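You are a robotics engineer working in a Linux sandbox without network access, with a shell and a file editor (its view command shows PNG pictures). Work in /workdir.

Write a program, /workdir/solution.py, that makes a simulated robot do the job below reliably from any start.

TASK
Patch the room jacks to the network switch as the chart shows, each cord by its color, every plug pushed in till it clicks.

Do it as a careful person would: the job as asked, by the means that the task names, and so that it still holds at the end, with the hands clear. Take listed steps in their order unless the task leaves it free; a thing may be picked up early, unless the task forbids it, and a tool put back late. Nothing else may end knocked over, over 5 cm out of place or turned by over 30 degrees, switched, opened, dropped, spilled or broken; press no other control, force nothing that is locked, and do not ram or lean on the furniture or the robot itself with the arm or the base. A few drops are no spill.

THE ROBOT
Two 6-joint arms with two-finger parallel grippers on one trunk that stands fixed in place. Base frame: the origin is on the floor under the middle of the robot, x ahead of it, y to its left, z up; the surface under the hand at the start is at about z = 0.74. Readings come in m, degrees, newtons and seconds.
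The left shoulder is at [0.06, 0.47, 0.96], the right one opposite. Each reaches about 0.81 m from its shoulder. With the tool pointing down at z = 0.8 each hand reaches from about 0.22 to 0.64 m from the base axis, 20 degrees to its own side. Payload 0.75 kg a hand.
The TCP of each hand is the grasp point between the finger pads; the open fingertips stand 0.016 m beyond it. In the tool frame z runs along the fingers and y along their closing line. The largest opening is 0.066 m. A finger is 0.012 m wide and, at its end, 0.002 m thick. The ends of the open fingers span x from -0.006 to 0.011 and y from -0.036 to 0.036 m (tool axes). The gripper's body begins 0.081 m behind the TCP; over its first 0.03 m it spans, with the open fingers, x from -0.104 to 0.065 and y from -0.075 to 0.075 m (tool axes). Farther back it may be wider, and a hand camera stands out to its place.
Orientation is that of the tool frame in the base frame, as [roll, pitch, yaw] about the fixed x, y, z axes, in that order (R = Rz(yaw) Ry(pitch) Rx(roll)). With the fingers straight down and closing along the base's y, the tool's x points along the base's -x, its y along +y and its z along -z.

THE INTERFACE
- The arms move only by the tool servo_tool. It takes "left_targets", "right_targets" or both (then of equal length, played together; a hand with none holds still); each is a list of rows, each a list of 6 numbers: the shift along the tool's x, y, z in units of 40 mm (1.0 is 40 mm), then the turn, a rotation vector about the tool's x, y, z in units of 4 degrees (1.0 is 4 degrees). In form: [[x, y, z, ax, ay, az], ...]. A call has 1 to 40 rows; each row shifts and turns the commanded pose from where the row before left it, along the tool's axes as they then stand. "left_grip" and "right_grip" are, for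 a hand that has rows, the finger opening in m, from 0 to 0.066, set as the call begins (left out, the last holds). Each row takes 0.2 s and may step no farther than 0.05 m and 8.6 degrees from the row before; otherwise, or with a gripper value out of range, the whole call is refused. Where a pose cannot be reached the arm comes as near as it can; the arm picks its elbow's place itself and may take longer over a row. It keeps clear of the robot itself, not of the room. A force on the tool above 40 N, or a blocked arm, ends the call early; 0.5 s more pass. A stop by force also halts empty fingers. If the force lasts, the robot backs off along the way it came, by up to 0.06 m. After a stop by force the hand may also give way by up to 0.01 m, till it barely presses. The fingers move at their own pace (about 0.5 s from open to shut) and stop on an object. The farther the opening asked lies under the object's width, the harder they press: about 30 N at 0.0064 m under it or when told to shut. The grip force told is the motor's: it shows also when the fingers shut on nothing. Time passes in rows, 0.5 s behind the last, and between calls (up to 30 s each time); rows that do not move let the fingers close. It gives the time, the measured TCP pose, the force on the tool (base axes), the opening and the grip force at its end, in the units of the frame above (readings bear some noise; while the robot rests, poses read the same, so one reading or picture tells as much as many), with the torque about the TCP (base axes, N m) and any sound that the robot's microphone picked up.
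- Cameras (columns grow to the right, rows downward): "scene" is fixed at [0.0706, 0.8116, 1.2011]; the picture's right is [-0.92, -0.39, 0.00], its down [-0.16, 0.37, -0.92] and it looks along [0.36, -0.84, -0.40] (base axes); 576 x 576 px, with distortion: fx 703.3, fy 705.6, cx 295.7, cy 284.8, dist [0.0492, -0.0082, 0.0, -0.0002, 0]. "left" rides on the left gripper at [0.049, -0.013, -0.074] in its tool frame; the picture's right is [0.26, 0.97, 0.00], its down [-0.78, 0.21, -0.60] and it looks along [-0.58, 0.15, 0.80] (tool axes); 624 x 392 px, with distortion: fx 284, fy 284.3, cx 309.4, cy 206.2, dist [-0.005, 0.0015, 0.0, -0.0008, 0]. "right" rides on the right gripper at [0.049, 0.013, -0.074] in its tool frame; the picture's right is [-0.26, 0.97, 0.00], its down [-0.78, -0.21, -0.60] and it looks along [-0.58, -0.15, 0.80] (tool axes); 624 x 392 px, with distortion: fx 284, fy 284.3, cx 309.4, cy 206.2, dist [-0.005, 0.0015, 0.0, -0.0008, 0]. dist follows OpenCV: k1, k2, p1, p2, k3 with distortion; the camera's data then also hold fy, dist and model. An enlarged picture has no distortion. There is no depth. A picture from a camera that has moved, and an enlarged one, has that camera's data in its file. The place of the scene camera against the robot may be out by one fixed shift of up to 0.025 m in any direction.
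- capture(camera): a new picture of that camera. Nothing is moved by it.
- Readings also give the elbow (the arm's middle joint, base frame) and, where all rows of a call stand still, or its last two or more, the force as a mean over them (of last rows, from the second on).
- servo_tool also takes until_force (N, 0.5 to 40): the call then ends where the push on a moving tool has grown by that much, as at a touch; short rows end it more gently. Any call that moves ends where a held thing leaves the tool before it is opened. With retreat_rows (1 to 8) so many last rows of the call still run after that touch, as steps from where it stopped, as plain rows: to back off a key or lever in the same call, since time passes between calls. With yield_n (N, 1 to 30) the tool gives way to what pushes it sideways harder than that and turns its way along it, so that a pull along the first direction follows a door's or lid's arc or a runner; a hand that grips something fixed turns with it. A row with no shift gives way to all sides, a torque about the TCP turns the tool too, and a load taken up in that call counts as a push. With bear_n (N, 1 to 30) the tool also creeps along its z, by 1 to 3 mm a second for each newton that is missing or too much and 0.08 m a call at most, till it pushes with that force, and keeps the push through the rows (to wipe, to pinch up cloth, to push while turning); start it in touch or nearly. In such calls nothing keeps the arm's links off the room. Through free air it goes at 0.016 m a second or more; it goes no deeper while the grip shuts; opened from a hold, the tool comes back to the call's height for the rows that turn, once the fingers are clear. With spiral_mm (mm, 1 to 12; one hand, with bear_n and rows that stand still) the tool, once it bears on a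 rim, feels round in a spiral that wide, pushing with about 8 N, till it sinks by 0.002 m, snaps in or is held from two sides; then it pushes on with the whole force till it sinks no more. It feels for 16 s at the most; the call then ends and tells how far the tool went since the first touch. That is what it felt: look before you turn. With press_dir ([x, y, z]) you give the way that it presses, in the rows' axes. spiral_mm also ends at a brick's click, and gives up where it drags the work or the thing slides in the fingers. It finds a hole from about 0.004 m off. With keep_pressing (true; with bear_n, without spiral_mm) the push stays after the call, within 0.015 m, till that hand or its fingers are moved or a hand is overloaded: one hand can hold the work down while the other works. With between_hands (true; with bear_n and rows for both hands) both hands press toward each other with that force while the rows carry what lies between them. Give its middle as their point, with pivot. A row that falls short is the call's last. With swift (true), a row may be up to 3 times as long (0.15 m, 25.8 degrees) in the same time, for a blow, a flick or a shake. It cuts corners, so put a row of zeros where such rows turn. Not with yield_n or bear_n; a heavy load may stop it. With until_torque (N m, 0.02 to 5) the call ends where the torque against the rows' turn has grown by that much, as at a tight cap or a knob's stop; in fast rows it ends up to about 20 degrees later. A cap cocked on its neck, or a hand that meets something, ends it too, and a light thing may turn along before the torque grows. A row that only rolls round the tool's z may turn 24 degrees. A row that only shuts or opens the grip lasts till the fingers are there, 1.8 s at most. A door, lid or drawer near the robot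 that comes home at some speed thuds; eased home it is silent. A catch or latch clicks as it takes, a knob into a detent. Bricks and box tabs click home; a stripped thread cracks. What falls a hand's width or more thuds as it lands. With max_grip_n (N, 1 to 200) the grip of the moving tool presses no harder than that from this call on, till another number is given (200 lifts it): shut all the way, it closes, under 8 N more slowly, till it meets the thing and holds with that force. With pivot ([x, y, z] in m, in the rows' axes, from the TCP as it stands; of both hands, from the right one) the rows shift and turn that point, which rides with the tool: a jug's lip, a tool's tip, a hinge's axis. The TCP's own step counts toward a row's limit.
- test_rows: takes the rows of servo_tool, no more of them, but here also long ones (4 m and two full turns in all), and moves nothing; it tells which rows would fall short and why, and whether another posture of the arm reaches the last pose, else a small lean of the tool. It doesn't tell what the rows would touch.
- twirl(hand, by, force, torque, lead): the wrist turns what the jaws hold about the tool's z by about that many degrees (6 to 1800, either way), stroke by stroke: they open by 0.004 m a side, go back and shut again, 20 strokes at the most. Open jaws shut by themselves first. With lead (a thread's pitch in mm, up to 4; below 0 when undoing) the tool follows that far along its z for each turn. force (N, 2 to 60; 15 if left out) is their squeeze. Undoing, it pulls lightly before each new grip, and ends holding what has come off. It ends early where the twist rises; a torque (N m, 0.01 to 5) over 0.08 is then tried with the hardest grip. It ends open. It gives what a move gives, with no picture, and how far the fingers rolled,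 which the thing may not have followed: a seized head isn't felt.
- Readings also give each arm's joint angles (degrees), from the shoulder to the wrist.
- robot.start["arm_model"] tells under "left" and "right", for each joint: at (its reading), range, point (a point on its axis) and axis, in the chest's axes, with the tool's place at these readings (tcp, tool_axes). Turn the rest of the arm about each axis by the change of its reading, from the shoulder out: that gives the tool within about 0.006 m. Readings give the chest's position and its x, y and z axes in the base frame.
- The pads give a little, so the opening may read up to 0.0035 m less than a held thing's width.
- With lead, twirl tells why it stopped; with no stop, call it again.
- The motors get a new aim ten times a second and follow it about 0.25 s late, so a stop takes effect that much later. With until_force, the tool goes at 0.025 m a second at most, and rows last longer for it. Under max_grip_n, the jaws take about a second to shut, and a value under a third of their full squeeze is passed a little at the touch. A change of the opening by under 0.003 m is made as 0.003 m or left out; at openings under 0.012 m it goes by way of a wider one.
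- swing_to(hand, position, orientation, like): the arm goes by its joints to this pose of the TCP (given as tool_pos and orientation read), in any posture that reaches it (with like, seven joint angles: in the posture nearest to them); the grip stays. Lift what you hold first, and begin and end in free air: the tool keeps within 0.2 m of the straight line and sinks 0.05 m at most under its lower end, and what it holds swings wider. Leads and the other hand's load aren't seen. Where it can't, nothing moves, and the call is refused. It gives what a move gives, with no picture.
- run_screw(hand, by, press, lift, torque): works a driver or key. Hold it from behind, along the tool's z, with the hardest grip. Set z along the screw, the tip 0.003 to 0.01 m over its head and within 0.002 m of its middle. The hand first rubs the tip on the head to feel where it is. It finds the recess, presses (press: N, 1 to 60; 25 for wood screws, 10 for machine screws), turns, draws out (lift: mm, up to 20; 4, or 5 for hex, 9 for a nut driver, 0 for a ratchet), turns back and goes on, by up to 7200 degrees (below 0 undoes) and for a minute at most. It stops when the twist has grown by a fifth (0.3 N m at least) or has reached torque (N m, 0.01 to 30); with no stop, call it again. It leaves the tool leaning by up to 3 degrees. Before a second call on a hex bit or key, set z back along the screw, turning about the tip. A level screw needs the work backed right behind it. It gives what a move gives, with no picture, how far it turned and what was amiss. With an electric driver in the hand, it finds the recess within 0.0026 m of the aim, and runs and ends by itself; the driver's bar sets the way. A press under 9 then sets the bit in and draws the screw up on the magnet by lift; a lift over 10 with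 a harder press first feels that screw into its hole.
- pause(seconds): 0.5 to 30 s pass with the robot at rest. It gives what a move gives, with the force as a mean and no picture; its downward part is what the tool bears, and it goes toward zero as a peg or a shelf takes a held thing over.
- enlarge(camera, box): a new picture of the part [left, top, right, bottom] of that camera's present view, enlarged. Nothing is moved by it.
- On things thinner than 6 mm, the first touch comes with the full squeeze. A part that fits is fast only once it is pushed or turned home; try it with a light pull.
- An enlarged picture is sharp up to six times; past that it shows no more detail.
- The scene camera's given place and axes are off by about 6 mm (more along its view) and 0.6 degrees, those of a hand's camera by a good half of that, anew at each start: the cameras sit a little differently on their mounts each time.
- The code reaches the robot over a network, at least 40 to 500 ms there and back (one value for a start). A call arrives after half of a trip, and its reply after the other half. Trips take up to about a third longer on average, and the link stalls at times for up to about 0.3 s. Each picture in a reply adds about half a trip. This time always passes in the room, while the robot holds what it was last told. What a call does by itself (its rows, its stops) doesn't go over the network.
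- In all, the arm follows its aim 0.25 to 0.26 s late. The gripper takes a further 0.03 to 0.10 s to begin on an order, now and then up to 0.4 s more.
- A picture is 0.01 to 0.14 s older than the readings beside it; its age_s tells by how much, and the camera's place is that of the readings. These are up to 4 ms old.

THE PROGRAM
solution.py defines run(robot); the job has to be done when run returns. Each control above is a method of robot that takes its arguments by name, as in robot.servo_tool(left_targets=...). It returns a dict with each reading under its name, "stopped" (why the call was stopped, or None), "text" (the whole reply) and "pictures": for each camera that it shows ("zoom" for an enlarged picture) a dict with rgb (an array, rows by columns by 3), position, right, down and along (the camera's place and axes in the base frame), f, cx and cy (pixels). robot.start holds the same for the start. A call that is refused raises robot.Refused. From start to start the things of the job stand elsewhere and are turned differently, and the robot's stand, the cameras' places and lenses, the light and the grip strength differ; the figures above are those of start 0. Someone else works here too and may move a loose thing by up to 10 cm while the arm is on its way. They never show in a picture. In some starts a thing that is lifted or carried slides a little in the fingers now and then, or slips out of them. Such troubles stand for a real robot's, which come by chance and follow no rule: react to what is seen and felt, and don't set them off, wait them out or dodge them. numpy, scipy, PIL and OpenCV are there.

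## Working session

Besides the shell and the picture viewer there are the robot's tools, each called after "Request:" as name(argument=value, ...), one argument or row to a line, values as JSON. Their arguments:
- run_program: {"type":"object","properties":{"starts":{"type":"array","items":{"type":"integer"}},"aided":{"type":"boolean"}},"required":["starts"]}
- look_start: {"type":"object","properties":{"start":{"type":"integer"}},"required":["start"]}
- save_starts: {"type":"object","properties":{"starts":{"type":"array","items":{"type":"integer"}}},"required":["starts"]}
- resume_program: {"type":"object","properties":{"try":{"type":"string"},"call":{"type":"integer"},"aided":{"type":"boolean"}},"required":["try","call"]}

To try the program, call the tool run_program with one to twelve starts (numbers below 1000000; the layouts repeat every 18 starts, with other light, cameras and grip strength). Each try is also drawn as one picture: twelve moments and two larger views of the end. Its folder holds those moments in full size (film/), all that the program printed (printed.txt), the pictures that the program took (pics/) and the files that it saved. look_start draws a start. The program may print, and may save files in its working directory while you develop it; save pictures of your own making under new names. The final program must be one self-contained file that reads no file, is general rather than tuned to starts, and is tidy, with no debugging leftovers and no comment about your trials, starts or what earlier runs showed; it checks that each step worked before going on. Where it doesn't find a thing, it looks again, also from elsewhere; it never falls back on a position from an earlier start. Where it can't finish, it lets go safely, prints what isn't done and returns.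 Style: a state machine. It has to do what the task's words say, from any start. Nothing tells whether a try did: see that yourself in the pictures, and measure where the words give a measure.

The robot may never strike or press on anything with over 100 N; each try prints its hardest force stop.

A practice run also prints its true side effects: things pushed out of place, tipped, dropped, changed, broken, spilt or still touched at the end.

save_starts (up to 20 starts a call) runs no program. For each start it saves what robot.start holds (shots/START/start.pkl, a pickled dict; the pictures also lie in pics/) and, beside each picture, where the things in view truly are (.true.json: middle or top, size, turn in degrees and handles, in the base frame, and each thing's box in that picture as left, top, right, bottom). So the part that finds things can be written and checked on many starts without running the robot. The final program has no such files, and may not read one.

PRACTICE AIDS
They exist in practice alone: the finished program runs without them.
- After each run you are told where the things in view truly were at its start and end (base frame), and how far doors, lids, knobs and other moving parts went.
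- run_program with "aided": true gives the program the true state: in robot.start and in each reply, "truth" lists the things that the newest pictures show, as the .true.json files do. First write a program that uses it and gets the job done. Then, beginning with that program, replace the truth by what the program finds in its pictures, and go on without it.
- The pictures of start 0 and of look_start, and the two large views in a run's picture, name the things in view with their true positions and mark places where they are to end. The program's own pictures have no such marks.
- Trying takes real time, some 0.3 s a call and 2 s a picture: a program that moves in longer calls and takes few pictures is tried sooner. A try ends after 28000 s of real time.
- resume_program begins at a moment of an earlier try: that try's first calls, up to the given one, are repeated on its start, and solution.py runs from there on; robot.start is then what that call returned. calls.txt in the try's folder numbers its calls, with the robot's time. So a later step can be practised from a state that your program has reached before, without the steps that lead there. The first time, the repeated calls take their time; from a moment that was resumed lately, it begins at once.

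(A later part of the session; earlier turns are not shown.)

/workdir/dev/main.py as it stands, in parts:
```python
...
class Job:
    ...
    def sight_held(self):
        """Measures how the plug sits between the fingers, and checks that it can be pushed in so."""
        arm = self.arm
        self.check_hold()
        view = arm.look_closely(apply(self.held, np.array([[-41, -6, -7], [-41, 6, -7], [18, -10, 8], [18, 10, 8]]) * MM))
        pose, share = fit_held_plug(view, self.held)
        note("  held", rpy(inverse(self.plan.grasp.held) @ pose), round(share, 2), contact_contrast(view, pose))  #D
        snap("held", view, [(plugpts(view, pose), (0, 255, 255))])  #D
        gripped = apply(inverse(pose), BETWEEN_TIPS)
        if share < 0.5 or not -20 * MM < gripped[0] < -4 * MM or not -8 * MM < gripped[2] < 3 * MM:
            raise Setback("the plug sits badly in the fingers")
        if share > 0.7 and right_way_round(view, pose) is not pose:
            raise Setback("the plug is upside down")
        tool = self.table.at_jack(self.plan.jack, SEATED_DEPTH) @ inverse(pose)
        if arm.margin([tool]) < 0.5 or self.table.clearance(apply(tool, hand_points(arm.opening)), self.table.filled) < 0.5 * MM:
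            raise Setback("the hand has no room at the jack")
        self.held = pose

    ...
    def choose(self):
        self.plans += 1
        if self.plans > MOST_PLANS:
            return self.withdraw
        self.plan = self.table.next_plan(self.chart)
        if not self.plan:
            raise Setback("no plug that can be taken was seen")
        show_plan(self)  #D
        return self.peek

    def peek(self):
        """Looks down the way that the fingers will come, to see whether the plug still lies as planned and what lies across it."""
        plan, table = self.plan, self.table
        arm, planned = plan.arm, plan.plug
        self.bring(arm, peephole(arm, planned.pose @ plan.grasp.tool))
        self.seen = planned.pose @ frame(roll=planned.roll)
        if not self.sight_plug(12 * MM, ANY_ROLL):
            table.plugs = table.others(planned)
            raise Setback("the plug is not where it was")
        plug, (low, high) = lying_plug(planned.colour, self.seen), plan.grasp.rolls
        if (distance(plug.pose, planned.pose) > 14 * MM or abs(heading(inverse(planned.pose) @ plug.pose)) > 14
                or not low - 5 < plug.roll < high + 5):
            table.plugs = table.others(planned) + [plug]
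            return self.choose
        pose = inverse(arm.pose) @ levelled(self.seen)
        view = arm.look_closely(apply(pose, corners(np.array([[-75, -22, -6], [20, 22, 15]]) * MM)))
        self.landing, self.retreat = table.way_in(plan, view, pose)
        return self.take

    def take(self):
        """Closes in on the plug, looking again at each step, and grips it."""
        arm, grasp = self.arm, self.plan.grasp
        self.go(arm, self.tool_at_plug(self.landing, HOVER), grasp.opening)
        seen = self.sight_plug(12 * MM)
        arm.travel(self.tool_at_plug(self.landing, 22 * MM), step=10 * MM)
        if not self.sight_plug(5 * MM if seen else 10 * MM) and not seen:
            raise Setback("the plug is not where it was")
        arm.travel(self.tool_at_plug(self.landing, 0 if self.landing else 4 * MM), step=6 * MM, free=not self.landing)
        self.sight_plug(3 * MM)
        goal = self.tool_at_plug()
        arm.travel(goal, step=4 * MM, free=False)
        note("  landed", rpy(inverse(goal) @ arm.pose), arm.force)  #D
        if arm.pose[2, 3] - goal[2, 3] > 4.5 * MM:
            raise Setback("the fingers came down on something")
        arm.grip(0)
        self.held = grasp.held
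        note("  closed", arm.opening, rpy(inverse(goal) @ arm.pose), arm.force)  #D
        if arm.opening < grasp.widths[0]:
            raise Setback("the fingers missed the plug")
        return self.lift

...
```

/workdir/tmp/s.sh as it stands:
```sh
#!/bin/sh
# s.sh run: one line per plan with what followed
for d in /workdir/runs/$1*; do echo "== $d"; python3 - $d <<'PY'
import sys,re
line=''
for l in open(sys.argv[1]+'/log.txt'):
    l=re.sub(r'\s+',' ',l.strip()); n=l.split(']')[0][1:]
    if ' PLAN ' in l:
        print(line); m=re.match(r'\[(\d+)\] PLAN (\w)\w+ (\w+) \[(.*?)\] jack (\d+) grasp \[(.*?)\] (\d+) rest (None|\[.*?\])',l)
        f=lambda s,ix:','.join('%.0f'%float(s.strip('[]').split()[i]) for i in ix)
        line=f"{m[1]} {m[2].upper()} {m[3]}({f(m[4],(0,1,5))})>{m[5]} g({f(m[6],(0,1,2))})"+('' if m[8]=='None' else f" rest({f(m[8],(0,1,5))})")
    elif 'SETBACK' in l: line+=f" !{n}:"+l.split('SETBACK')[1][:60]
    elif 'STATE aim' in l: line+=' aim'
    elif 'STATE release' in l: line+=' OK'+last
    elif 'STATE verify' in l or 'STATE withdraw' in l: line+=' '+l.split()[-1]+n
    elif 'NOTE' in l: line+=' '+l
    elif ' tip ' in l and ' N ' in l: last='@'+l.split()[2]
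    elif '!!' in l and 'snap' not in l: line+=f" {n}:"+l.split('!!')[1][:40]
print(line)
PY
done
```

Request:
run_program(
  starts=[34,35,36,37,38,39,40,41,42,43,44,45],
)

```text
start 34: the program ran to its end; ended at 827 s after 499 calls; force stops 3, the hardest at 40 N; side effects: none; picture: runs/027_start34/film.png
truly, at the start (base frame, m): blue patch cord middle [0.253, -0.286, 0.743]; blue plug middle [0.312, -0.177, 0.746], turned -17.0 degrees; red patch cord middle [0.393, 0.199, 0.743]; red plug middle [0.387, 0.074, 0.746], turned -172.0 degrees; red plug middle [0.434, 0.081, 0.746], turned -172.0 degrees; green patch cord middle [0.392, -0.165, 0.743]; green plug middle [0.328, -0.057, 0.746], turned 20.0 degrees; green plug middle [0.373, -0.041, 0.746], turned 20.0 degrees; yellow patch cord middle [0.281, 0.196, 0.743]; yellow plug middle [0.254, 0.075, 0.746], turned 178.0 degrees; yellow plug middle [0.302, 0.073, 0.746], turned 178.0 degrees; beige star tile middle [0.37, -0.435, 0.745], turned -89.0 degrees; black and red corner tile middle [0.46, -0.435, 0.745], turned -88.0 degrees; black border strip middle [0.285, -0.465, 0.747], turned -90.0 degrees; plain red tile middle [0.55, -0.435, 0.745], turned -2.0 degrees; plain red tile middle [0.37, -0.52, 0.745], turned -3.0 degrees
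truly, at the end (base frame, m): blue patch cord middle [0.359, 0.011, 0.788]; blue plug middle [0.453, -0.08, 0.79], turned -90.0 degrees; blue plug middle [0.453, 0.149, 0.79], turned -88.0 degrees; red patch cord middle [0.373, -0.01, 0.771]; red plug middle [0.453, 0.119, 0.79], turned -88.0 degrees; red plug middle [0.453, -0.139, 0.79], turned -92.0 degrees; green patch cord middle [0.377, -0.017, 0.794]; green plug middle [0.453, 0.06, 0.79], turned -91.0 degrees; green plug middle [0.453, -0.11, 0.79], turned -92.0 degrees; yellow patch cord middle [0.357, -0.064, 0.766]; yellow plug middle [0.453, 0.001, 0.789], turned -92.0 degrees; yellow plug middle [0.445, -0.032, 0.748], turned -99.0 degrees; chrome sleeve middle [0.31, 0.38, 0.763], turned -90.0 degrees; black border strip middle [0.285, -0.465, 0.747], turned -90.0 degrees; beige star tile middle [0.37, -0.435, 0.745], turned -89.0 degrees; plain red tile middle [0.37, -0.52, 0.745], turned -3.0 degrees
Not done: yellow in jack 11 from the left

start 35: the program ran to its end; ended at 1078 s after 628 calls; force stops 0; side effects: none; picture: runs/027_start35/film.png
truly, at the start (base frame, m): blue patch cord middle [0.331, -0.036, 0.743]; blue plug middle [0.322, 0.089, 0.746], turned -7.0 degrees; blue plug middle [0.37, 0.083, 0.746], turned -7.0 degrees; red patch cord middle [0.433, 0.37, 0.744]; red plug middle [0.434, 0.248, 0.746], turned -167.0 degrees; red plug middle [0.482, 0.253, 0.746], turned -168.0 degrees; green patch cord middle [0.453, -0.104, 0.743]; green plug middle [0.411, 0.014, 0.746], turned 8.0 degrees; green plug middle [0.459, 0.021, 0.746], turned 8.0 degrees; yellow patch cord middle [0.37, 0.419, 0.744]; yellow plug middle [0.37, 0.303, 0.746],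 turned 162.0 degrees; black border strip middle [0.335, -0.265, 0.747], turned -90.0 degrees; beige star tile middle [0.42, -0.235, 0.745], turned -89.0 degrees; chrome sleeve middle [0.36, 0.58, 0.763], turned -90.0 degrees; black and red corner tile middle [0.51, -0.235, 0.745], turned -88.0 degrees
truly, at the end (base frame, m): blue patch cord middle [0.408, 0.214, 0.767]; blue plug middle [0.503, 0.349, 0.79], turned -88.0 degrees; blue plug middle [0.503, 0.12, 0.79], turned -90.0 degrees; red patch cord middle [0.411, 0.183, 0.765]; red plug middle [0.503, 0.06, 0.79], turned -91.0 degrees; red plug middle [0.503, 0.319, 0.79], turned -88.0 degrees; green patch cord middle [0.411, 0.157, 0.763]; green plug middle [0.503, 0.09, 0.79], turned -90.0 degrees; green plug middle [0.503, 0.259, 0.79], turned -88.0 degrees; yellow patch cord middle [0.427, 0.142, 0.772]; yellow plug middle [0.503, 0.2, 0.79], turned -89.0 degrees; yellow plug middle [0.503, 0.0, 0.79], turned -91.0 degrees; green tile spacer middle [0.345, -0.431, 0.753], turned -90.0 degrees; green tile spacer middle [0.345, -0.378, 0.753], turned -90.0 degrees; chrome sleeve middle [0.36, 0.58, 0.763], turned -90.0 degrees; plain red tile middle [0.42, -0.32, 0.745], turned -3.0 degrees
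All plugs are in.

start 36: the program ran to its end; ended at 1082 s after 579 calls; force stops 18, the hardest at 40 N; side effects: none; picture: runs/027_start36/film.png
truly, at the start (base frame, m): blue patch cord middle [0.338, -0.068, 0.743]; blue plug middle [0.263, 0.029, 0.746], turned 21.0 degrees; blue plug middle [0.306, 0.053, 0.746], turned 24.0 degrees; red patch cord middle [0.307, 0.31, 0.744]; red plug middle [0.361, 0.202, 0.746], turned -141.0 degrees; red plug middle [0.399, 0.222, 0.746], turned -143.0 degrees; green patch cord middle [0.352, -0.078, 0.746]; green plug middle [0.389, 0.04, 0.747], turned -29.0 degrees; green plug middle [0.431, 0.019, 0.747], turned -29.0 degrees; yellow patch cord middle [0.256, 0.265, 0.743]; yellow plug middle [0.247, 0.138, 0.746], turned -176.0 degrees; yellow plug middle [0.293, 0.148, 0.746], turned -170.0 degrees; beige star tile middle [0.37, -0.285, 0.745], turned -89.0 degrees; black and red corner tile middle [0.46, -0.285, 0.745], turned -88.0 degrees; black border strip middle [0.285, -0.315, 0.747], turned -90.0 degrees; chrome sleeve middle [0.31, 0.53, 0.763], turned -90.0 degrees
truly, at the end (base frame, m): blue patch cord middle [0.351, 0.165, 0.766]; blue plug middle [0.453, 0.299, 0.79], turned -87.0 degrees; blue plug middle [0.453, 0.07, 0.79], turned -89.0 degrees; red patch cord middle [0.355, 0.141, 0.764]; red plug middle [0.453, 0.01, 0.79], turned -91.0 degrees; red plug middle [0.453, 0.269, 0.79], turned -88.0 degrees; green patch cord middle [0.352, 0.07, 0.757]; green plug middle [0.283, 0.18, 0.747], turned -141.0 degrees; green plug middle [0.36, 0.171, 0.748], turned 168.0 degrees; yellow patch cord middle [0.366, 0.062, 0.769]; yellow plug middle [0.452, 0.149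, 0.79], turned -88.0 degrees; yellow plug middle [0.453, -0.049, 0.79], turned -92.0 degrees; green tile spacer middle [0.295, -0.428, 0.753], turned -90.0 degrees; green tile spacer middle [0.295, -0.481, 0.753], turned -90.0 degrees; chrome sleeve middle [0.31, 0.53, 0.763], turned -90.0 degrees; plain red tile middle [0.37, -0.37, 0.745], turned -3.0 degrees
Not done: green in jack 4 from the left, green in jack 8 from the left

start 37: the program ran to its end; ended at 912 s after 490 calls; force stops 34, the hardest at 40 N; side effects: patch yellow b is still touched; picture: runs/027_start37/film.png
truly, at the start (base frame, m): blue patch cord middle [0.354, -0.004, 0.743]; blue plug middle [0.329, 0.118, 0.746], turned 0.0 degrees; blue plug middle [0.377, 0.118, 0.746], turned 0.0 degrees; red patch cord middle [0.491, 0.364, 0.743]; red plug middle [0.434, 0.26, 0.746], turned 152.0 degrees; red plug middle [0.476, 0.238, 0.746], turned 152.0 degrees; green patch cord middle [0.452, -0.035, 0.743]; green plug middle [0.443, 0.089, 0.746], turned -7.0 degrees; green plug middle [0.491, 0.083, 0.746], turned -7.0 degrees; yellow patch cord middle [0.319, 0.311, 0.743]; yellow plug middle [0.299, 0.188, 0.746], turned -178.0 degrees; yellow plug middle [0.347, 0.19, 0.746], turned -178.0 degrees; black border strip middle [0.335, -0.265, 0.747], turned -90.0 degrees; beige star tile middle [0.42, -0.235, 0.745], turned -89.0 degrees; chrome sleeve middle [0.36, 0.58, 0.763], turned -90.0 degrees; black and red corner tile middle [0.51, -0.235, 0.745], turned -88.0 degrees
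truly, at the end (base frame, m): blue patch cord middle [0.406, 0.215, 0.772]; blue plug middle [0.503, 0.349, 0.79], turned -88.0 degrees; blue plug middle [0.503, 0.12, 0.79], turned -90.0 degrees; red patch cord middle [0.423, 0.192, 0.78]; red plug middle [0.503, 0.319, 0.79], turned -88.0 degrees; red plug middle [0.503, 0.061, 0.79], turned -92.0 degrees; green patch cord middle [0.408, 0.169, 0.761]; green plug middle [0.503, 0.09, 0.79], turned -91.0 degrees; green plug middle [0.503, 0.259, 0.79], turned -88.0 degrees; yellow patch cord middle [0.425, 0.146, 0.782]; yellow plug middle [0.502, 0.199, 0.79], turned -88.0 degrees; yellow plug middle [0.501, 0.001, 0.791], turned -93.0 degrees; beige star tile middle [0.42, -0.235, 0.745], turned -89.0 degrees; plain red tile middle [0.6, -0.235, 0.745], turned -2.0 degrees; patch chart middle [0.768, 0.055, 0.873], turned -102.0 degrees; green tile spacer middle [0.345, -0.431, 0.753], turned -90.0 degrees
Not done: yellow in jack 11 from the left

start 38: the program ran to its end; ended at 686 s after 402 calls; force stops 1, the hardest at 40 N; side effects: none; picture: runs/027_start38/film.png
truly, at the start (base frame, m): blue patch cord middle [0.3, -0.211, 0.743]; blue plug middle [0.259, -0.093, 0.746], turned 8.0 degrees; blue plug middle [0.307, -0.087, 0.746], turned 8.0 degrees; red patch cord middle [0.408, 0.169, 0.743]; red plug middle [0.397, 0.045, 0.746], turned -174.0 degrees; red plug middle [0.444, 0.05, 0.746], turned -174.0 degrees; green patch cord middle [0.426, -0.221, 0.743]; green plug middle [0.363, -0.113, 0.746], turned 19.0 degrees; green plug middle [0.408, -0.097, 0.746], turned 19.0 degrees; yellow patch cord middle [0.282, 0.215, 0.743]; yellow plug middle [0.302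, 0.091, 0.746], turned 178.0 degrees; beige star tile middle [0.37, -0.385, 0.745], turned -89.0 degrees; black and red corner tile middle [0.46, -0.385, 0.745], turned -88.0 degrees; black border strip middle [0.285, -0.415, 0.747], turned -90.0 degrees; chrome sleeve middle [0.31, 0.43, 0.763], turned -90.0 degrees; plain red tile middle [0.55, -0.385, 0.745], turned -2.0 degrees
truly, at the end (base frame, m): blue patch cord middle [0.362, 0.084, 0.778]; blue plug middle [0.452, -0.029, 0.79], turned -92.0 degrees; blue plug middle [0.453, 0.199, 0.79], turned -88.0 degrees; red patch cord middle [0.358, 0.043, 0.765]; red plug middle [0.453, -0.09, 0.79], turned -90.0 degrees; red plug middle [0.453, 0.17, 0.79], turned -89.0 degrees; green patch cord middle [0.339, -0.041, 0.75]; green plug middle [0.451, -0.078, 0.746], turned -118.0 degrees; green plug middle [0.453, -0.06, 0.79], turned -91.0 degrees; yellow patch cord middle [0.328, 0.02, 0.763]; yellow plug middle [0.453, 0.05, 0.79], turned -90.0 degrees; yellow plug middle [0.347, -0.102, 0.751], turned 168.0 degrees; worn brown cartridge middle [0.328, 0.51, 0.783], turned -90.0 degrees; black border strip middle [0.285, -0.415, 0.747], turned -90.0 degrees; green tile spacer middle [0.295, -0.528, 0.753], turned -90.0 degrees; plain red tile middle [0.37, -0.47, 0.745], turned -3.0 degrees
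Not done: green in jack 4 from the left, yellow in jack 11 from the left

start 39: the program ran to its end; ended at 1458 s after 869 calls; force stops 3, the hardest at 40 N; side effects: none; picture: runs/027_start39/film.png
truly, at the start (base frame, m): blue patch cord middle [0.396, -0.031, 0.744]; blue plug middle [0.306, 0.057, 0.746], turned 34.0 degrees; blue plug middle [0.34, 0.077, 0.747], turned 40.0 degrees; red patch cord middle [0.368, 0.303, 0.743]; red plug middle [0.423, 0.198, 0.747], turned -139.0 degrees; red plug middle [0.459, 0.214, 0.746], turned -144.0 degrees; green patch cord middle [0.419, -0.02, 0.745]; green plug middle [0.394, 0.102, 0.746], turned -2.0 degrees; green plug middle [0.442, 0.103, 0.746], turned 2.0 degrees; yellow patch cord middle [0.391, 0.291, 0.745]; yellow plug middle [0.311, 0.199, 0.747], turned 153.0 degrees; yellow plug middle [0.349, 0.172, 0.746], turned 153.0 degrees; chrome sleeve middle [0.36, 0.53, 0.763], turned -90.0 degrees; red scrap tray middle [0.49, 0.56, 0.754], turned -90.0 degrees; worn brown cartridge middle [0.378, 0.61, 0.783], turned -90.0 degrees; black border strip middle [0.335, -0.315, 0.747], turned -90.0 degrees
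truly, at the end (base frame, m): blue patch cord middle [0.429, 0.148, 0.778]; blue plug middle [0.503, 0.07, 0.79], turned -90.0 degrees; blue plug middle [0.503, 0.299, 0.79], turned -88.0 degrees; red patch cord middle [0.409, 0.151, 0.762]; red plug middle [0.503, 0.011, 0.79], turned -92.0 degrees; red plug middle [0.503, 0.269, 0.79], turned -88.0 degrees; green patch cord middle [0.412, 0.115, 0.769]; green plug middle [0.503, 0.209, 0.79], turned -88.0 degrees; green plug middle [0.503, 0.04, 0.79], turned -90.0 degrees; yellow patch cord middle [0.427, 0.075, 0.765]; yellow plug middle [0.503, 0.149, 0.79], turned -88.0 degrees; yellow plug middle [0.503, -0.049, 0.79], turned -92.0 degrees; green tile spacer middle [0.345, -0.428, 0.753], turned -90.0 degrees; green tile spacer middle [0.345, -0.481, 0.753], turned -90.0 degrees; chrome sleeve middle [0.36, 0.53, 0.763], turned -90.0 degrees; black border strip middle [0.335, -0.315, 0.747], turned -90.0 degrees
All plugs are in.

start 40: the program ran to its end; ended at 875 s after 474 calls; force stops 3, the hardest at 40 N; side effects: none; picture: runs/027_start40/film.png
truly, at the start (base frame, m): blue patch cord middle [0.373, -0.132, 0.743]; blue plug middle [0.303, -0.028, 0.746], turned 23.0 degrees; blue plug middle [0.344, -0.013, 0.746], turned 23.0 degrees; red patch cord middle [0.413, 0.244, 0.744]; red plug middle [0.436, 0.122, 0.746], turned -156.0 degrees; red plug middle [0.493, 0.144, 0.748], turned -155.0 degrees; green patch cord middle [0.414, -0.159, 0.744]; green plug middle [0.414, -0.035, 0.747], turned -8.0 degrees; green plug middle [0.435, -0.039, 0.746], turned 2.0 degrees; yellow patch cord middle [0.487, 0.155, 0.743]; yellow plug middle [0.446, 0.037,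 0.746], turned 174.0 degrees; yellow plug middle [0.494, 0.031, 0.746], turned 173.0 degrees; beige star tile middle [0.42, -0.385, 0.745], turned -89.0 degrees; black border strip middle [0.335, -0.415, 0.747], turned -90.0 degrees; black and red corner tile middle [0.51, -0.385, 0.745], turned -88.0 degrees; chrome sleeve middle [0.36, 0.43, 0.763], turned -90.0 degrees
truly, at the end (base frame, m): blue patch cord middle [0.396, 0.085, 0.772]; blue plug middle [0.503, 0.2, 0.79], turned -90.0 degrees; blue plug middle [0.503, -0.03, 0.79], turned -91.0 degrees; red patch cord middle [0.402, 0.036, 0.768]; red plug middle [0.503, -0.09, 0.79], turned -91.0 degrees; red plug middle [0.503, 0.169, 0.79], turned -88.0 degrees; green patch cord middle [0.389, 0.023, 0.767]; green plug middle [0.503, 0.109, 0.79], turned -88.0 degrees; green plug middle [0.503, -0.06, 0.79], turned -91.0 degrees; yellow patch cord middle [0.411, -0.041, 0.769]; yellow plug middle [0.503, 0.05, 0.79], turned -89.0 degrees; yellow plug middle [0.503, -0.149, 0.79], turned -92.0 degrees; chrome sleeve middle [0.36, 0.43, 0.763], turned -90.0 degrees; worn brown cartridge middle [0.378, 0.51, 0.783], turned -90.0 degrees; black border strip middle [0.335, -0.415, 0.747], turned -90.0 degrees; green tile spacer middle [0.345, -0.528, 0.753], turned -90.0 degrees
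All plugs are in.

start 41: the program ran to its end; ended at 656 s after 412 calls; force stops 0; side effects: none; picture: runs/027_start41/film.png
truly, at the start (base frame, m): blue patch cord middle [0.305, -0.141, 0.743]; blue plug middle [0.266, -0.023, 0.746], turned 7.0 degrees; blue plug middle [0.313, -0.017, 0.746], turned 7.0 degrees; red patch cord middle [0.386, 0.226, 0.743]; red plug middle [0.352, 0.106, 0.746], turned 176.0 degrees; red plug middle [0.4, 0.102, 0.746], turned 176.0 degrees; green patch cord middle [0.402, -0.223, 0.743]; green plug middle [0.348, -0.11, 0.746], turned 15.0 degrees; green plug middle [0.394, -0.098, 0.746], turned 15.0 degrees; yellow patch cord middle [0.294, 0.232, 0.743]; yellow plug middle [0.247, 0.117, 0.746], turned 168.0 degrees; yellow plug middle [0.294, 0.107, 0.746], turned 168.0 degrees; beige star tile middle [0.37, -0.385, 0.745], turned -89.0 degrees; chrome sleeve middle [0.31, 0.43, 0.763], turned -90.0 degrees; black border strip middle [0.285, -0.415, 0.747], turned -90.0 degrees; black and red corner tile middle [0.46, -0.385, 0.745], turned -88.0 degrees
truly, at the end (base frame, m): blue patch cord middle [0.349, 0.074, 0.767]; blue plug middle [0.453, 0.2, 0.79], turned -90.0 degrees; blue plug middle [0.453, -0.03, 0.79], turned -90.0 degrees; red patch cord middle [0.353, 0.041, 0.766]; red plug middle [0.453, -0.09, 0.79], turned -92.0 degrees; red plug middle [0.452, 0.169, 0.79], turned -87.0 degrees; green patch cord middle [0.346, 0.036, 0.762]; green plug middle [0.453, 0.11, 0.79], turned -89.0 degrees; green plug middle [0.453, -0.06, 0.79], turned -91.0 degrees; yellow patch cord middle [0.33, 0.061, 0.755]; yellow plug middle [0.453, 0.05, 0.789], turned -90.0 degrees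; yellow plug middle [0.449, 0.092, 0.746], turned -89.0 degrees; chrome sleeve middle [0.31, 0.43, 0.763], turned -90.0 degrees; black border strip middle [0.285, -0.415, 0.747], turned -90.0 degrees; green tile spacer middle [0.295, -0.528, 0.753], turned -90.0 degrees; plain red tile middle [0.37, -0.47, 0.745], turned -3.0 degrees
Not done: yellow in jack 11 from the left

start 42: the program ran to its end; ended at 1889 s after 1071 calls; force stops 1, the hardest at 40 N; side effects: none; picture: runs/027_start42/film.png
truly, at the start (base frame, m): blue patch cord middle [0.281, -0.104, 0.744]; blue plug middle [0.244, 0.007, 0.747], turned 31.0 degrees; red patch cord middle [0.378, 0.315, 0.743]; red plug middle [0.308, 0.212, 0.746], turned 157.0 degrees; red plug middle [0.352, 0.193, 0.746], turned 157.0 degrees; green patch cord middle [0.313, -0.041, 0.743]; green plug middle [0.317, 0.087, 0.746], turned -13.0 degrees; green plug middle [0.362, 0.069, 0.746], turned -7.0 degrees; yellow patch cord middle [0.216, 0.265, 0.743]; yellow plug middle [0.251, 0.146, 0.746], turned -175.0 degrees; chrome sleeve middle [0.26, 0.53, 0.763], turned -90.0 degrees; beige star tile middle [0.32, -0.285, 0.745], turned -89.0 degrees; red scrap tray middle [0.39, 0.56, 0.754], turned -90.0 degrees; black and red corner tile middle [0.41, -0.285, 0.745], turned -88.0 degrees; black border strip middle [0.235, -0.315, 0.747], turned -90.0 degrees; worn brown cartridge middle [0.278, 0.61, 0.783], turned -90.0 degrees
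truly, at the end (base frame, m): blue patch cord middle [0.232, -0.032, 0.744]; red patch cord middle [0.321, 0.138, 0.771]; red plug middle [0.402, 0.269, 0.79], turned -87.0 degrees; red plug middle [0.403, 0.01, 0.79], turned -91.0 degrees; green patch cord middle [0.29, 0.126, 0.768]; green plug middle [0.403, 0.21, 0.79], turned -89.0 degrees; green plug middle [0.403, 0.04, 0.79], turned -91.0 degrees; yellow patch cord middle [0.309, 0.055, 0.77]; yellow plug middle [0.403, 0.15, 0.79], turned -90.0 degrees; yellow plug middle [0.403, -0.05, 0.79], turned -90.0 degrees; green tile spacer middle [0.245, -0.428, 0.753], turned -90.0 degrees; green tile spacer middle [0.245, -0.481, 0.753], turned -90.0 degrees; chrome sleeve middle [0.26, 0.53, 0.763], turned -90.0 degrees; plain red tile middle [0.32, -0.37, 0.745], turned -3.0 degrees; worn brown cartridge middle [0.278, 0.61, 0.783], turned -90.0 degrees; black border strip middle [0.235, -0.315, 0.747], turned -90.0 degrees
Not done: blue in jack 1 from the left, blue in jack 7 from the left

start 43: the program ran to its end; ended at 1253 s after 729 calls; force stops 1, the hardest at 41 N; side effects: none; picture: runs/027_start43/film.png
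truly, at the start (base frame, m): blue patch cord middle [0.263, 0.008, 0.744]; blue plug middle [0.222, 0.129, 0.746], turned 8.0 degrees; blue plug middle [0.27, 0.129, 0.746], turned 8.0 degrees; red patch cord middle [0.404, 0.394, 0.743]; red plug middle [0.338, 0.293, 0.746], turned 150.0 degrees; red plug middle [0.38, 0.269, 0.746], turned 150.0 degrees; green patch cord middle [0.291, -0.118, 0.743]; green plug middle [0.325, 0.002, 0.747], turned -29.0 degrees; green plug middle [0.359, -0.016, 0.746], turned -24.0 degrees; yellow patch cord middle [0.309, 0.269, 0.743]; yellow plug middle [0.332, 0.161, 0.746], turned -179.0 degrees; yellow plug middle [0.38, 0.162, 0.746], turned -179.0 degrees; beige star tile middle [0.32, -0.235, 0.745], turned -89.0 degrees; black and red corner tile middle [0.41, -0.235, 0.745], turned -88.0 degrees; black border strip middle [0.235, -0.265, 0.747], turned -90.0 degrees; chrome sleeve middle [0.26, 0.58, 0.763], turned -90.0 degrees
truly, at the end (base frame, m): blue patch cord middle [0.286, 0.209, 0.772]; blue plug middle [0.403, 0.12, 0.79], turned -91.0 degrees; blue plug middle [0.318, 0.351, 0.749], turned 108.0 degrees; red patch cord middle [0.319, 0.19, 0.771]; red plug middle [0.403, 0.319, 0.79], turned -88.0 degrees; red plug middle [0.403, 0.06, 0.79], turned -91.0 degrees; green patch cord middle [0.302, 0.174, 0.776]; green plug middle [0.403, 0.09, 0.79], turned -91.0 degrees; green plug middle [0.403, 0.26, 0.79], turned -89.0 degrees; yellow patch cord middle [0.303, 0.129, 0.766]; yellow plug middle [0.403, 0.001, 0.79], turned -92.0 degrees; yellow plug middle [0.396, 0.202, 0.787], turned -95.0 degrees; green tile spacer middle [0.245, -0.431, 0.753], turned -90.0 degrees; chrome sleeve middle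 [0.26, 0.58, 0.763], turned -90.0 degrees; plain red tile middle [0.32, -0.32, 0.745], turned -3.0 degrees; tile layout board middle [0.415, -0.51, 0.75], turned -90.0 degrees
Not done: blue in jack 1 from the left

start 44: the program ran to its end; ended at 1139 s after 535 calls; force stops 2, the hardest at 40 N; side effects: none; picture: runs/027_start44/film.png
truly, at the start (base frame, m): blue patch cord middle [0.258, -0.275, 0.743]; blue plug middle [0.247, -0.151, 0.746], turned -6.0 degrees; blue plug middle [0.295, -0.157, 0.746], turned -6.0 degrees; red patch cord middle [0.341, 0.163, 0.743]; red plug middle [0.344, 0.038, 0.746], turned -168.0 degrees; red plug middle [0.391, 0.049, 0.746], turned -168.0 degrees; green patch cord middle [0.398, -0.307, 0.743]; green plug middle [0.353, -0.191, 0.746], turned 10.0 degrees; green plug middle [0.4, -0.182, 0.746], turned 10.0 degrees; yellow patch cord middle [0.282, 0.057, 0.743]; yellow plug middle [0.29, -0.067, 0.746], turned -165.0 degrees; yellow plug middle [0.337, -0.055, 0.746], turned -165.0 degrees; chrome sleeve middle [0.31, 0.38, 0.763], turned -90.0 degrees; red scrap tray middle [0.44, 0.41, 0.754], turned -90.0 degrees; beige star tile middle [0.37, -0.435, 0.745], turned -89.0 degrees; worn brown cartridge middle [0.328, 0.46, 0.783], turned -90.0 degrees
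truly, at the end (base frame, m): blue patch cord middle [0.35, -0.143, 0.762]; blue plug middle [0.453, -0.08, 0.79], turned -91.0 degrees; blue plug middle [0.453, -0.11, 0.746], turned -51.0 degrees; red patch cord middle [0.352, -0.007, 0.77]; red plug middle [0.453, -0.139, 0.79], turned -92.0 degrees; red plug middle [0.453, 0.119, 0.79], turned -88.0 degrees; green patch cord middle [0.348, -0.052, 0.771]; green plug middle [0.453, 0.06, 0.79], turned -89.0 degrees; green plug middle [0.453, -0.109, 0.79], turned -92.0 degrees; yellow patch cord middle [0.323, 0.028, 0.757]; yellow plug middle [0.311, -0.076, 0.751], turned -127.0 degrees; yellow plug middle [0.453, 0.0, 0.79], turned -89.0 degrees; worn brown cartridge middle [0.328, 0.46, 0.783], turned -90.0 degrees; chrome sleeve middle [0.31, 0.38, 0.763], turned -90.0 degrees; black border strip middle [0.285, -0.465, 0.747], turned -90.0 degrees; beige star tile middle [0.37, -0.435, 0.745], turned -89.0 degrees
Not done: blue in jack 1 from the left, yellow in jack 11 from the left

start 45: the program ran to its end; ended at 443 s after 273 calls; force stops 32, the hardest at 40 N; side effects: patch green b is still touched; picture: runs/027_start45/film.png
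truly, at the start (base frame, m): blue patch cord middle [0.294, -0.042, 0.743]; blue plug middle [0.265, 0.079, 0.746], turned 3.0 degrees; blue plug middle [0.312, 0.081, 0.746], turned 2.0 degrees; red patch cord middle [0.358, 0.32, 0.744]; red plug middle [0.379, 0.199, 0.746], turned -161.0 degrees; red plug middle [0.421, 0.212, 0.746], turned -158.0 degrees; green patch cord middle [0.379, -0.15, 0.743]; green plug middle [0.365, -0.026, 0.746], turned -4.0 degrees; green plug middle [0.413, -0.03, 0.746], turned -4.0 degrees; yellow patch cord middle [0.303, 0.34, 0.744]; yellow plug middle [0.273, 0.217, 0.746], turned 178.0 degrees; yellow plug middle [0.31, 0.221, 0.746], turned 169.0 degrees; chrome sleeve middle [0.31, 0.53, 0.763], turned -90.0 degrees; beige star tile middle [0.37, -0.285, 0.745], turned -89.0 degrees; black border strip middle [0.285, -0.315, 0.747], turned -90.0 degrees; black and red corner tile middle [0.46, -0.285, 0.745], turned -88.0 degrees
truly, at the end (base frame, m): blue patch cord middle [0.294, -0.042, 0.743]; blue plug middle [0.265, 0.079, 0.746], turned 2.0 degrees; blue plug middle [0.31, 0.08, 0.746], turned 6.0 degrees; red patch cord middle [0.354, 0.14, 0.764]; red plug middle [0.453, 0.01, 0.789], turned -89.0 degrees; red plug middle [0.453, 0.27, 0.79], turned -89.0 degrees; green patch cord middle [0.325, 0.03, 0.759]; green plug middle [0.439, 0.028, 0.746], turned -104.0 degrees; green plug middle [0.449, 0.039, 0.791], turned -86.0 degrees; yellow patch cord middle [0.305, 0.269, 0.747]; yellow plug middle [0.314, 0.148, 0.747], turned -168.0 degrees; yellow plug middle [0.329, 0.149, 0.749], turned -174.0 degrees; chrome sleeve middle [0.31, 0.53, 0.763], turned -90.0 degrees; patch chart middle [0.738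, 0.023, 0.873], turned -82.0 degrees; worn brown cartridge middle [0.328, 0.61, 0.783], turned -90.0 degrees; red scrap tray middle [0.44, 0.56, 0.754], turned -90.0 degrees
Not done: blue in jack 1 from the left, blue in jack 7 from the left, green in jack 4 from the left, green in jack 8 from the left, yellow in jack 6 from the left, yellow in jack 11 from the left
```

```bash
cd /workdir && mkdir -p old/src_027 && cp src/* old/src_027/ && tmp/s.sh 027 | cut -c1-330 | sed 's/the plug is not where it was/NOTTHERE/g; s/no plug that can be taken was seen/NOPLAN/g; s/the plug sits badly in the fingers/BADSIT/g; s/the fingers came down on something/BLOCKED/g; s/arm.s move was cut short/CUT/g; s/the fingers missed the plug/MISSED/g; s/the fingers don.t hold the plug/NOHOLD/g' > tmp/o1.txt; wc tmp/o1.txt; awk '/start34/,/start39/' tmp/o1.txt
```

```text
  236  1752 14318 tmp/o1.txt
== /workdir/runs/027_start34

41 L red(-28,95,-79)>1 g(22,-18,-0) !55: carry BADSIT
66 R green(-95,-6,110)>7 g(-8,-25,0) aim OK@23
104 L red(-29,89,-82)>1 g(24,0,0) rest(-115,120,-82)
126 L red(-79,99,-86)>1 g(-0,-25,0) aim OK@23
161 L red(-127,41,-99)>8 g(-0,-32,0) rest(-100,-80,-99)
188 R red(-98,-75,-82)>8 g(-0,-25,0) aim OK@15
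221 R green(-132,-26,87)>3 g(-0,-18,0) rest(-115,80,62)
243 L green(-101,85,57)>3 g(-0,-25,0) aim OK@23
278 R blue(-194,-120,72)>6 g(8,-18,0) aim OK@19
313 R blue(-82,-162,-40)>0 g(-0,-18,0) rest(-115,-100,-40)
334 L blue(-99,-142,-49)>0 g(-0,-38,0) aim OK@15
366 L yellow(-210,90,-88)>5 g(-8,-38,0) aim aim OK@19
412 R yellow(-38,100,14)>10 g(8,-32,0) 427: ['stopped in row 17 (right hand): the f !427: carry the right CUT 430: ['stopped in row 22 (right hand): the f
444 R yellow(-11,-5,3)>10 g(-16,-38,0) 452: ['stopped in row 8 (right hand): the fo !452: take the right CUT !458: choose NOPLAN !460: choose NOPLAN !462: choose NOPLAN !464: choose NOPLAN !466: ch
== /workdir/runs/027_start35

56 L red(-33,66,-77)>1 g(16,-25,0) aim OK@19
90 L red(-79,62,-78)>8 g(-0,-32,0) aim OK@19
148 R green(-59,-138,98)>7 g(-13,-34,0) rest(-100,-80,48)
195 L green(-75,-122,11)>7 g(-0,-32,0) aim OK@15
252 L green(-46,-7,46)>3 g(-0,-25,0) !266: carry BADSIT
276 L green(-46,-7,46)>3 g(-0,-18,0) aim OK@23
315 L yellow(-127,14,-82)>5 g(-0,0,0) rest(-85,-20,-82)
335 L yellow(-91,-19,-84)>5 g(8,-25,0) !350: find_jack BADSIT
360 L yellow(-91,-19,-84)>5 g(8,-18,0) !373: carry BADSIT
382 L blue(-145,-76,83)>6 g(-0,-25,0) aim OK@19
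414 L blue(-166,-23,64)>0 g(-0,-25,0) aim OK@23
448 L yellow(-99,1,-110)>5 g(8,-18,0) !461: carry BADSIT
469 L yellow(-99,1,-110)>5 g(16,-25,0)
471 L yellow(-151,34,-124)>5 g(-0,-32,0) aim OK@19
503 L yellow(-64,-38,-74)>10 g(16,-38,-0) !505: choose NOPLAN
508 L yellow(-64,-37,-74)>10 g(16,-38,-0) aim !536: find_jack BADSIT
548 L yellow(-38,-110,-48)>10 g(36,-32,0) !561: carry BADSIT
570 L yellow(-60,-90,-58)>10 g(22,-38,0) !583: carry BADSIT
592 L yellow(-54,-96,-56)>10 g(22,-32,0) aim OK@19 verify620 withdraw627
== /workdir/runs/027_start36

54 L green(-31,-94,61)>7 g(-22,-18,0) aim 80: ['stopped in row 3 (left hand): the for 83: ['stopped in row 4 (left hand): the for !83: push the left CUT 85: ['stopped in row 5 (left hand): the for !85: lay_back the left CUT 87: ['stopped in row 5 (left hand): the for !87: lay_back the le
125 L red(-60,90,-53)>1 g(-0,-18,0) aim OK@15
156 L green(-14,-93,52)>3 g(-32,0,0) rest(-70,120,28)
176 L red(-77,52,-37)>8 g(-0,-18,0) aim OK@15
209 R blue(-209,-83,112)>6 g(-0,-18,0) rest(-175,-80,87)
232 L yellow(-218,4,-86)>5 g(-8,-18,0) aim OK@15
264 L yellow(-157,9,-80)>10 g(-0,-38,0) !271: take NOTTHERE
277 L yellow(-158,8,-80)>10 g(-0,0,0) rest(-85,-140,-30) !288: take MISSED
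295 R yellow(-147,-7,-132)>10 g(-0,32,180) rest(-130,-240,-82)
317 R yellow(-126,-229,-102)>10 g(-0,-25,0) aim OK@19
350 L green(-50,-17,97)>7 g(-8,-18,0)
353 L green(-48,-17,99)>7 g(-40,0,180) rest(-160,120,74)
381 L blue(-148,-60,103)>6 g(-0,-18,0) aim OK@23
417 L blue(-212,-1,102)>0 g(28,-18,-0) aim OK@19
449 L green(-131,49,82)>7 g(25,0,180) rest(-100,40,82)
468 L green(-176,66,115)>7 g(-25,0,180) rest(-190,20,90) !479: take MISSED
486 L green(-186,61,127)>7 g(25,0,180) rest(-115,160,102)
488 L green(-187,61,127)>7 g(-25,0,180) rest(-160,120,77) !499: take MISSED
504 L green(-187,61,127)>7 g(-25,0,180) rest(-160,120,77)
506 L green(-190,63,129)>7 g(25,0,180) rest(-115,180,104)
508 L green(-189,65,129)>7 g(-25,0,180) rest(-190,20,79)
510 L green(-190,63,129)>7 g(25,0,180) rest(-115,180,104)
512 L green(-189,65,129)>7 g(-25,0,180) rest(-190,20,79)
514 L green(-190,63,129)>7 g(25,0,180) rest(-115,180,104)
516 L green(-189,65,129)>7 g(-25,0,180) rest(-190,20,79) !523: take NOTTHERE
528 L green(-189,65,129)>7 g(-25,0,180) rest(-190,20,79)
530 L green(-190,62,129)>7 g(25,0,180) rest(-115,180,104)
532 L green(-188,64,129)>7 g(-25,0,180) rest(-190,20,79) !539: take NOTTHERE
544 L green(-188,64,129)>7 g(-25,0,180) rest(-175,120,79)
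546 L green(-190,62,129)>7 g(25,0,180) rest(-115,180,104)
548 L green(-189,65,129)>7 g(-25,0,180) rest(-175,120,79)
550 L green(-190,63,129)>7 g(25,0,180) rest(-115,180,104)
552 L green(-188,65,129)>7 g(-25,0,180) rest(-175,120,79)
554 L green(-190,62,128)>7 g(25,0,180) rest(-115,180,103)
556 L green(-188,64,129)>7 g(-25,0,180) rest(-175,120,79)
558 L green(-190,62,129)>7 g(25,0,180) rest(-115,180,104)
560 L green(-188,65,129)>7 g(-25,0,180) rest(-175,120,79)
562 L green(-190,62,129)>7 g(25,0,180) rest(-115,180,104)
564 L green(-188,65,129)>7 g(-25,0,180) rest(-175,120,79)
566 L green(-190,62,129)>7 g(25,0,180) rest(-115,180,104)
568 L green(-188,65,129)>7 g(-25,0,180) rest(-175,120,79)
570 L green(-190,63,129)>7 g(25,0,180) rest(-115,180,104)
572 L green(-188,65,129)>7 g(-25,0,180) rest(-175,120,79)
574 L green(-190,63,129)>7 g(25,0,180) rest(-115,180,104)
576 L green(-188,65,129)>7 g(-25,0,180) rest(-175,120,79) withdraw578
== /workdir/runs/027_start37

54 L red(-49,53,-119)>1 g(-0,32,180) rest(-115,100,-119)
74 L green(-26,-78,83)>7 g(-24,0,0) rest(-100,-60,58)
94 L green(-65,-73,43)>7 g(-0,-25,0) aim OK@23
128 L green(-69,9,64)>3 g(-0,-25,0) aim OK@15
159 L red(-87,92,-114)>1 g(8,-18,0) aim OK@27
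194 L red(-82,26,-90)>8 g(16,-38,-0) aim OK@23
228 L blue(-141,-43,91)>6 g(-0,-25,0) aim OK@19
261 L blue(-189,-13,84)>0 g(-0,-18,0) !274: carry BADSIT
284 L blue(-198,-9,105)>0 g(-0,-25,0) aim OK@27
317 L yellow(-216,4,-88)>5 g(-0,-25,0) aim OK@27
351 L yellow(-172,1,-134)>10 g(-0,-38,0) !364: carry BADSIT
373 L yellow(-163,12,-143)>10 g(-0,-32,0) !386: carry BADSIT
395 L yellow(-132,6,-131)>10 g(-0,-32,0) aim aim 435: ['stopped in row 3 (left hand): the for 436: ['stopped in row 4 (left hand): the for 437: ['stopped in row 3 (left hand): the for 438: ['stopped in row 4 (left hand): the for 439: ['stopped in row 4 (left hand): the for 442: ['stopped in row 3 (left hand): the for !442: push 
== /workdir/runs/027_start38

43 L red(-22,13,-84)>1 g(28,-18,-0) aim OK@19
79 R green(-64,-111,110)>7 g(-16,-25,-0) aim OK@19
115 L red(-78,65,-64)>8 g(-0,-18,0) rest(-70,-60,-39)
136 R red(-75,-60,-49)>8 g(-0,-18,0) aim OK@19
169 R blue(-208,-106,98)>6 g(-0,-32,0) aim aim aim OK@23
230 L blue(-51,-111,11)>0 g(-28,-25,-0) !244: carry BADSIT
256 L blue(-76,-135,-4)>0 g(-16,-32,-0) aim OK@15
294 L yellow(-210,56,-92)>5 g(-0,-25,0) aim OK@15
336 L yellow(-162,56,-87)>10 g(-0,-32,0) rest(-115,-140,-87) !356: choose NOPLAN !358: choose NOPLAN !360: choose NOPLAN !362: choose NOPLAN !364: choose NOPLAN !366: choose no plug that can
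== /workdir/runs/027_start39
```

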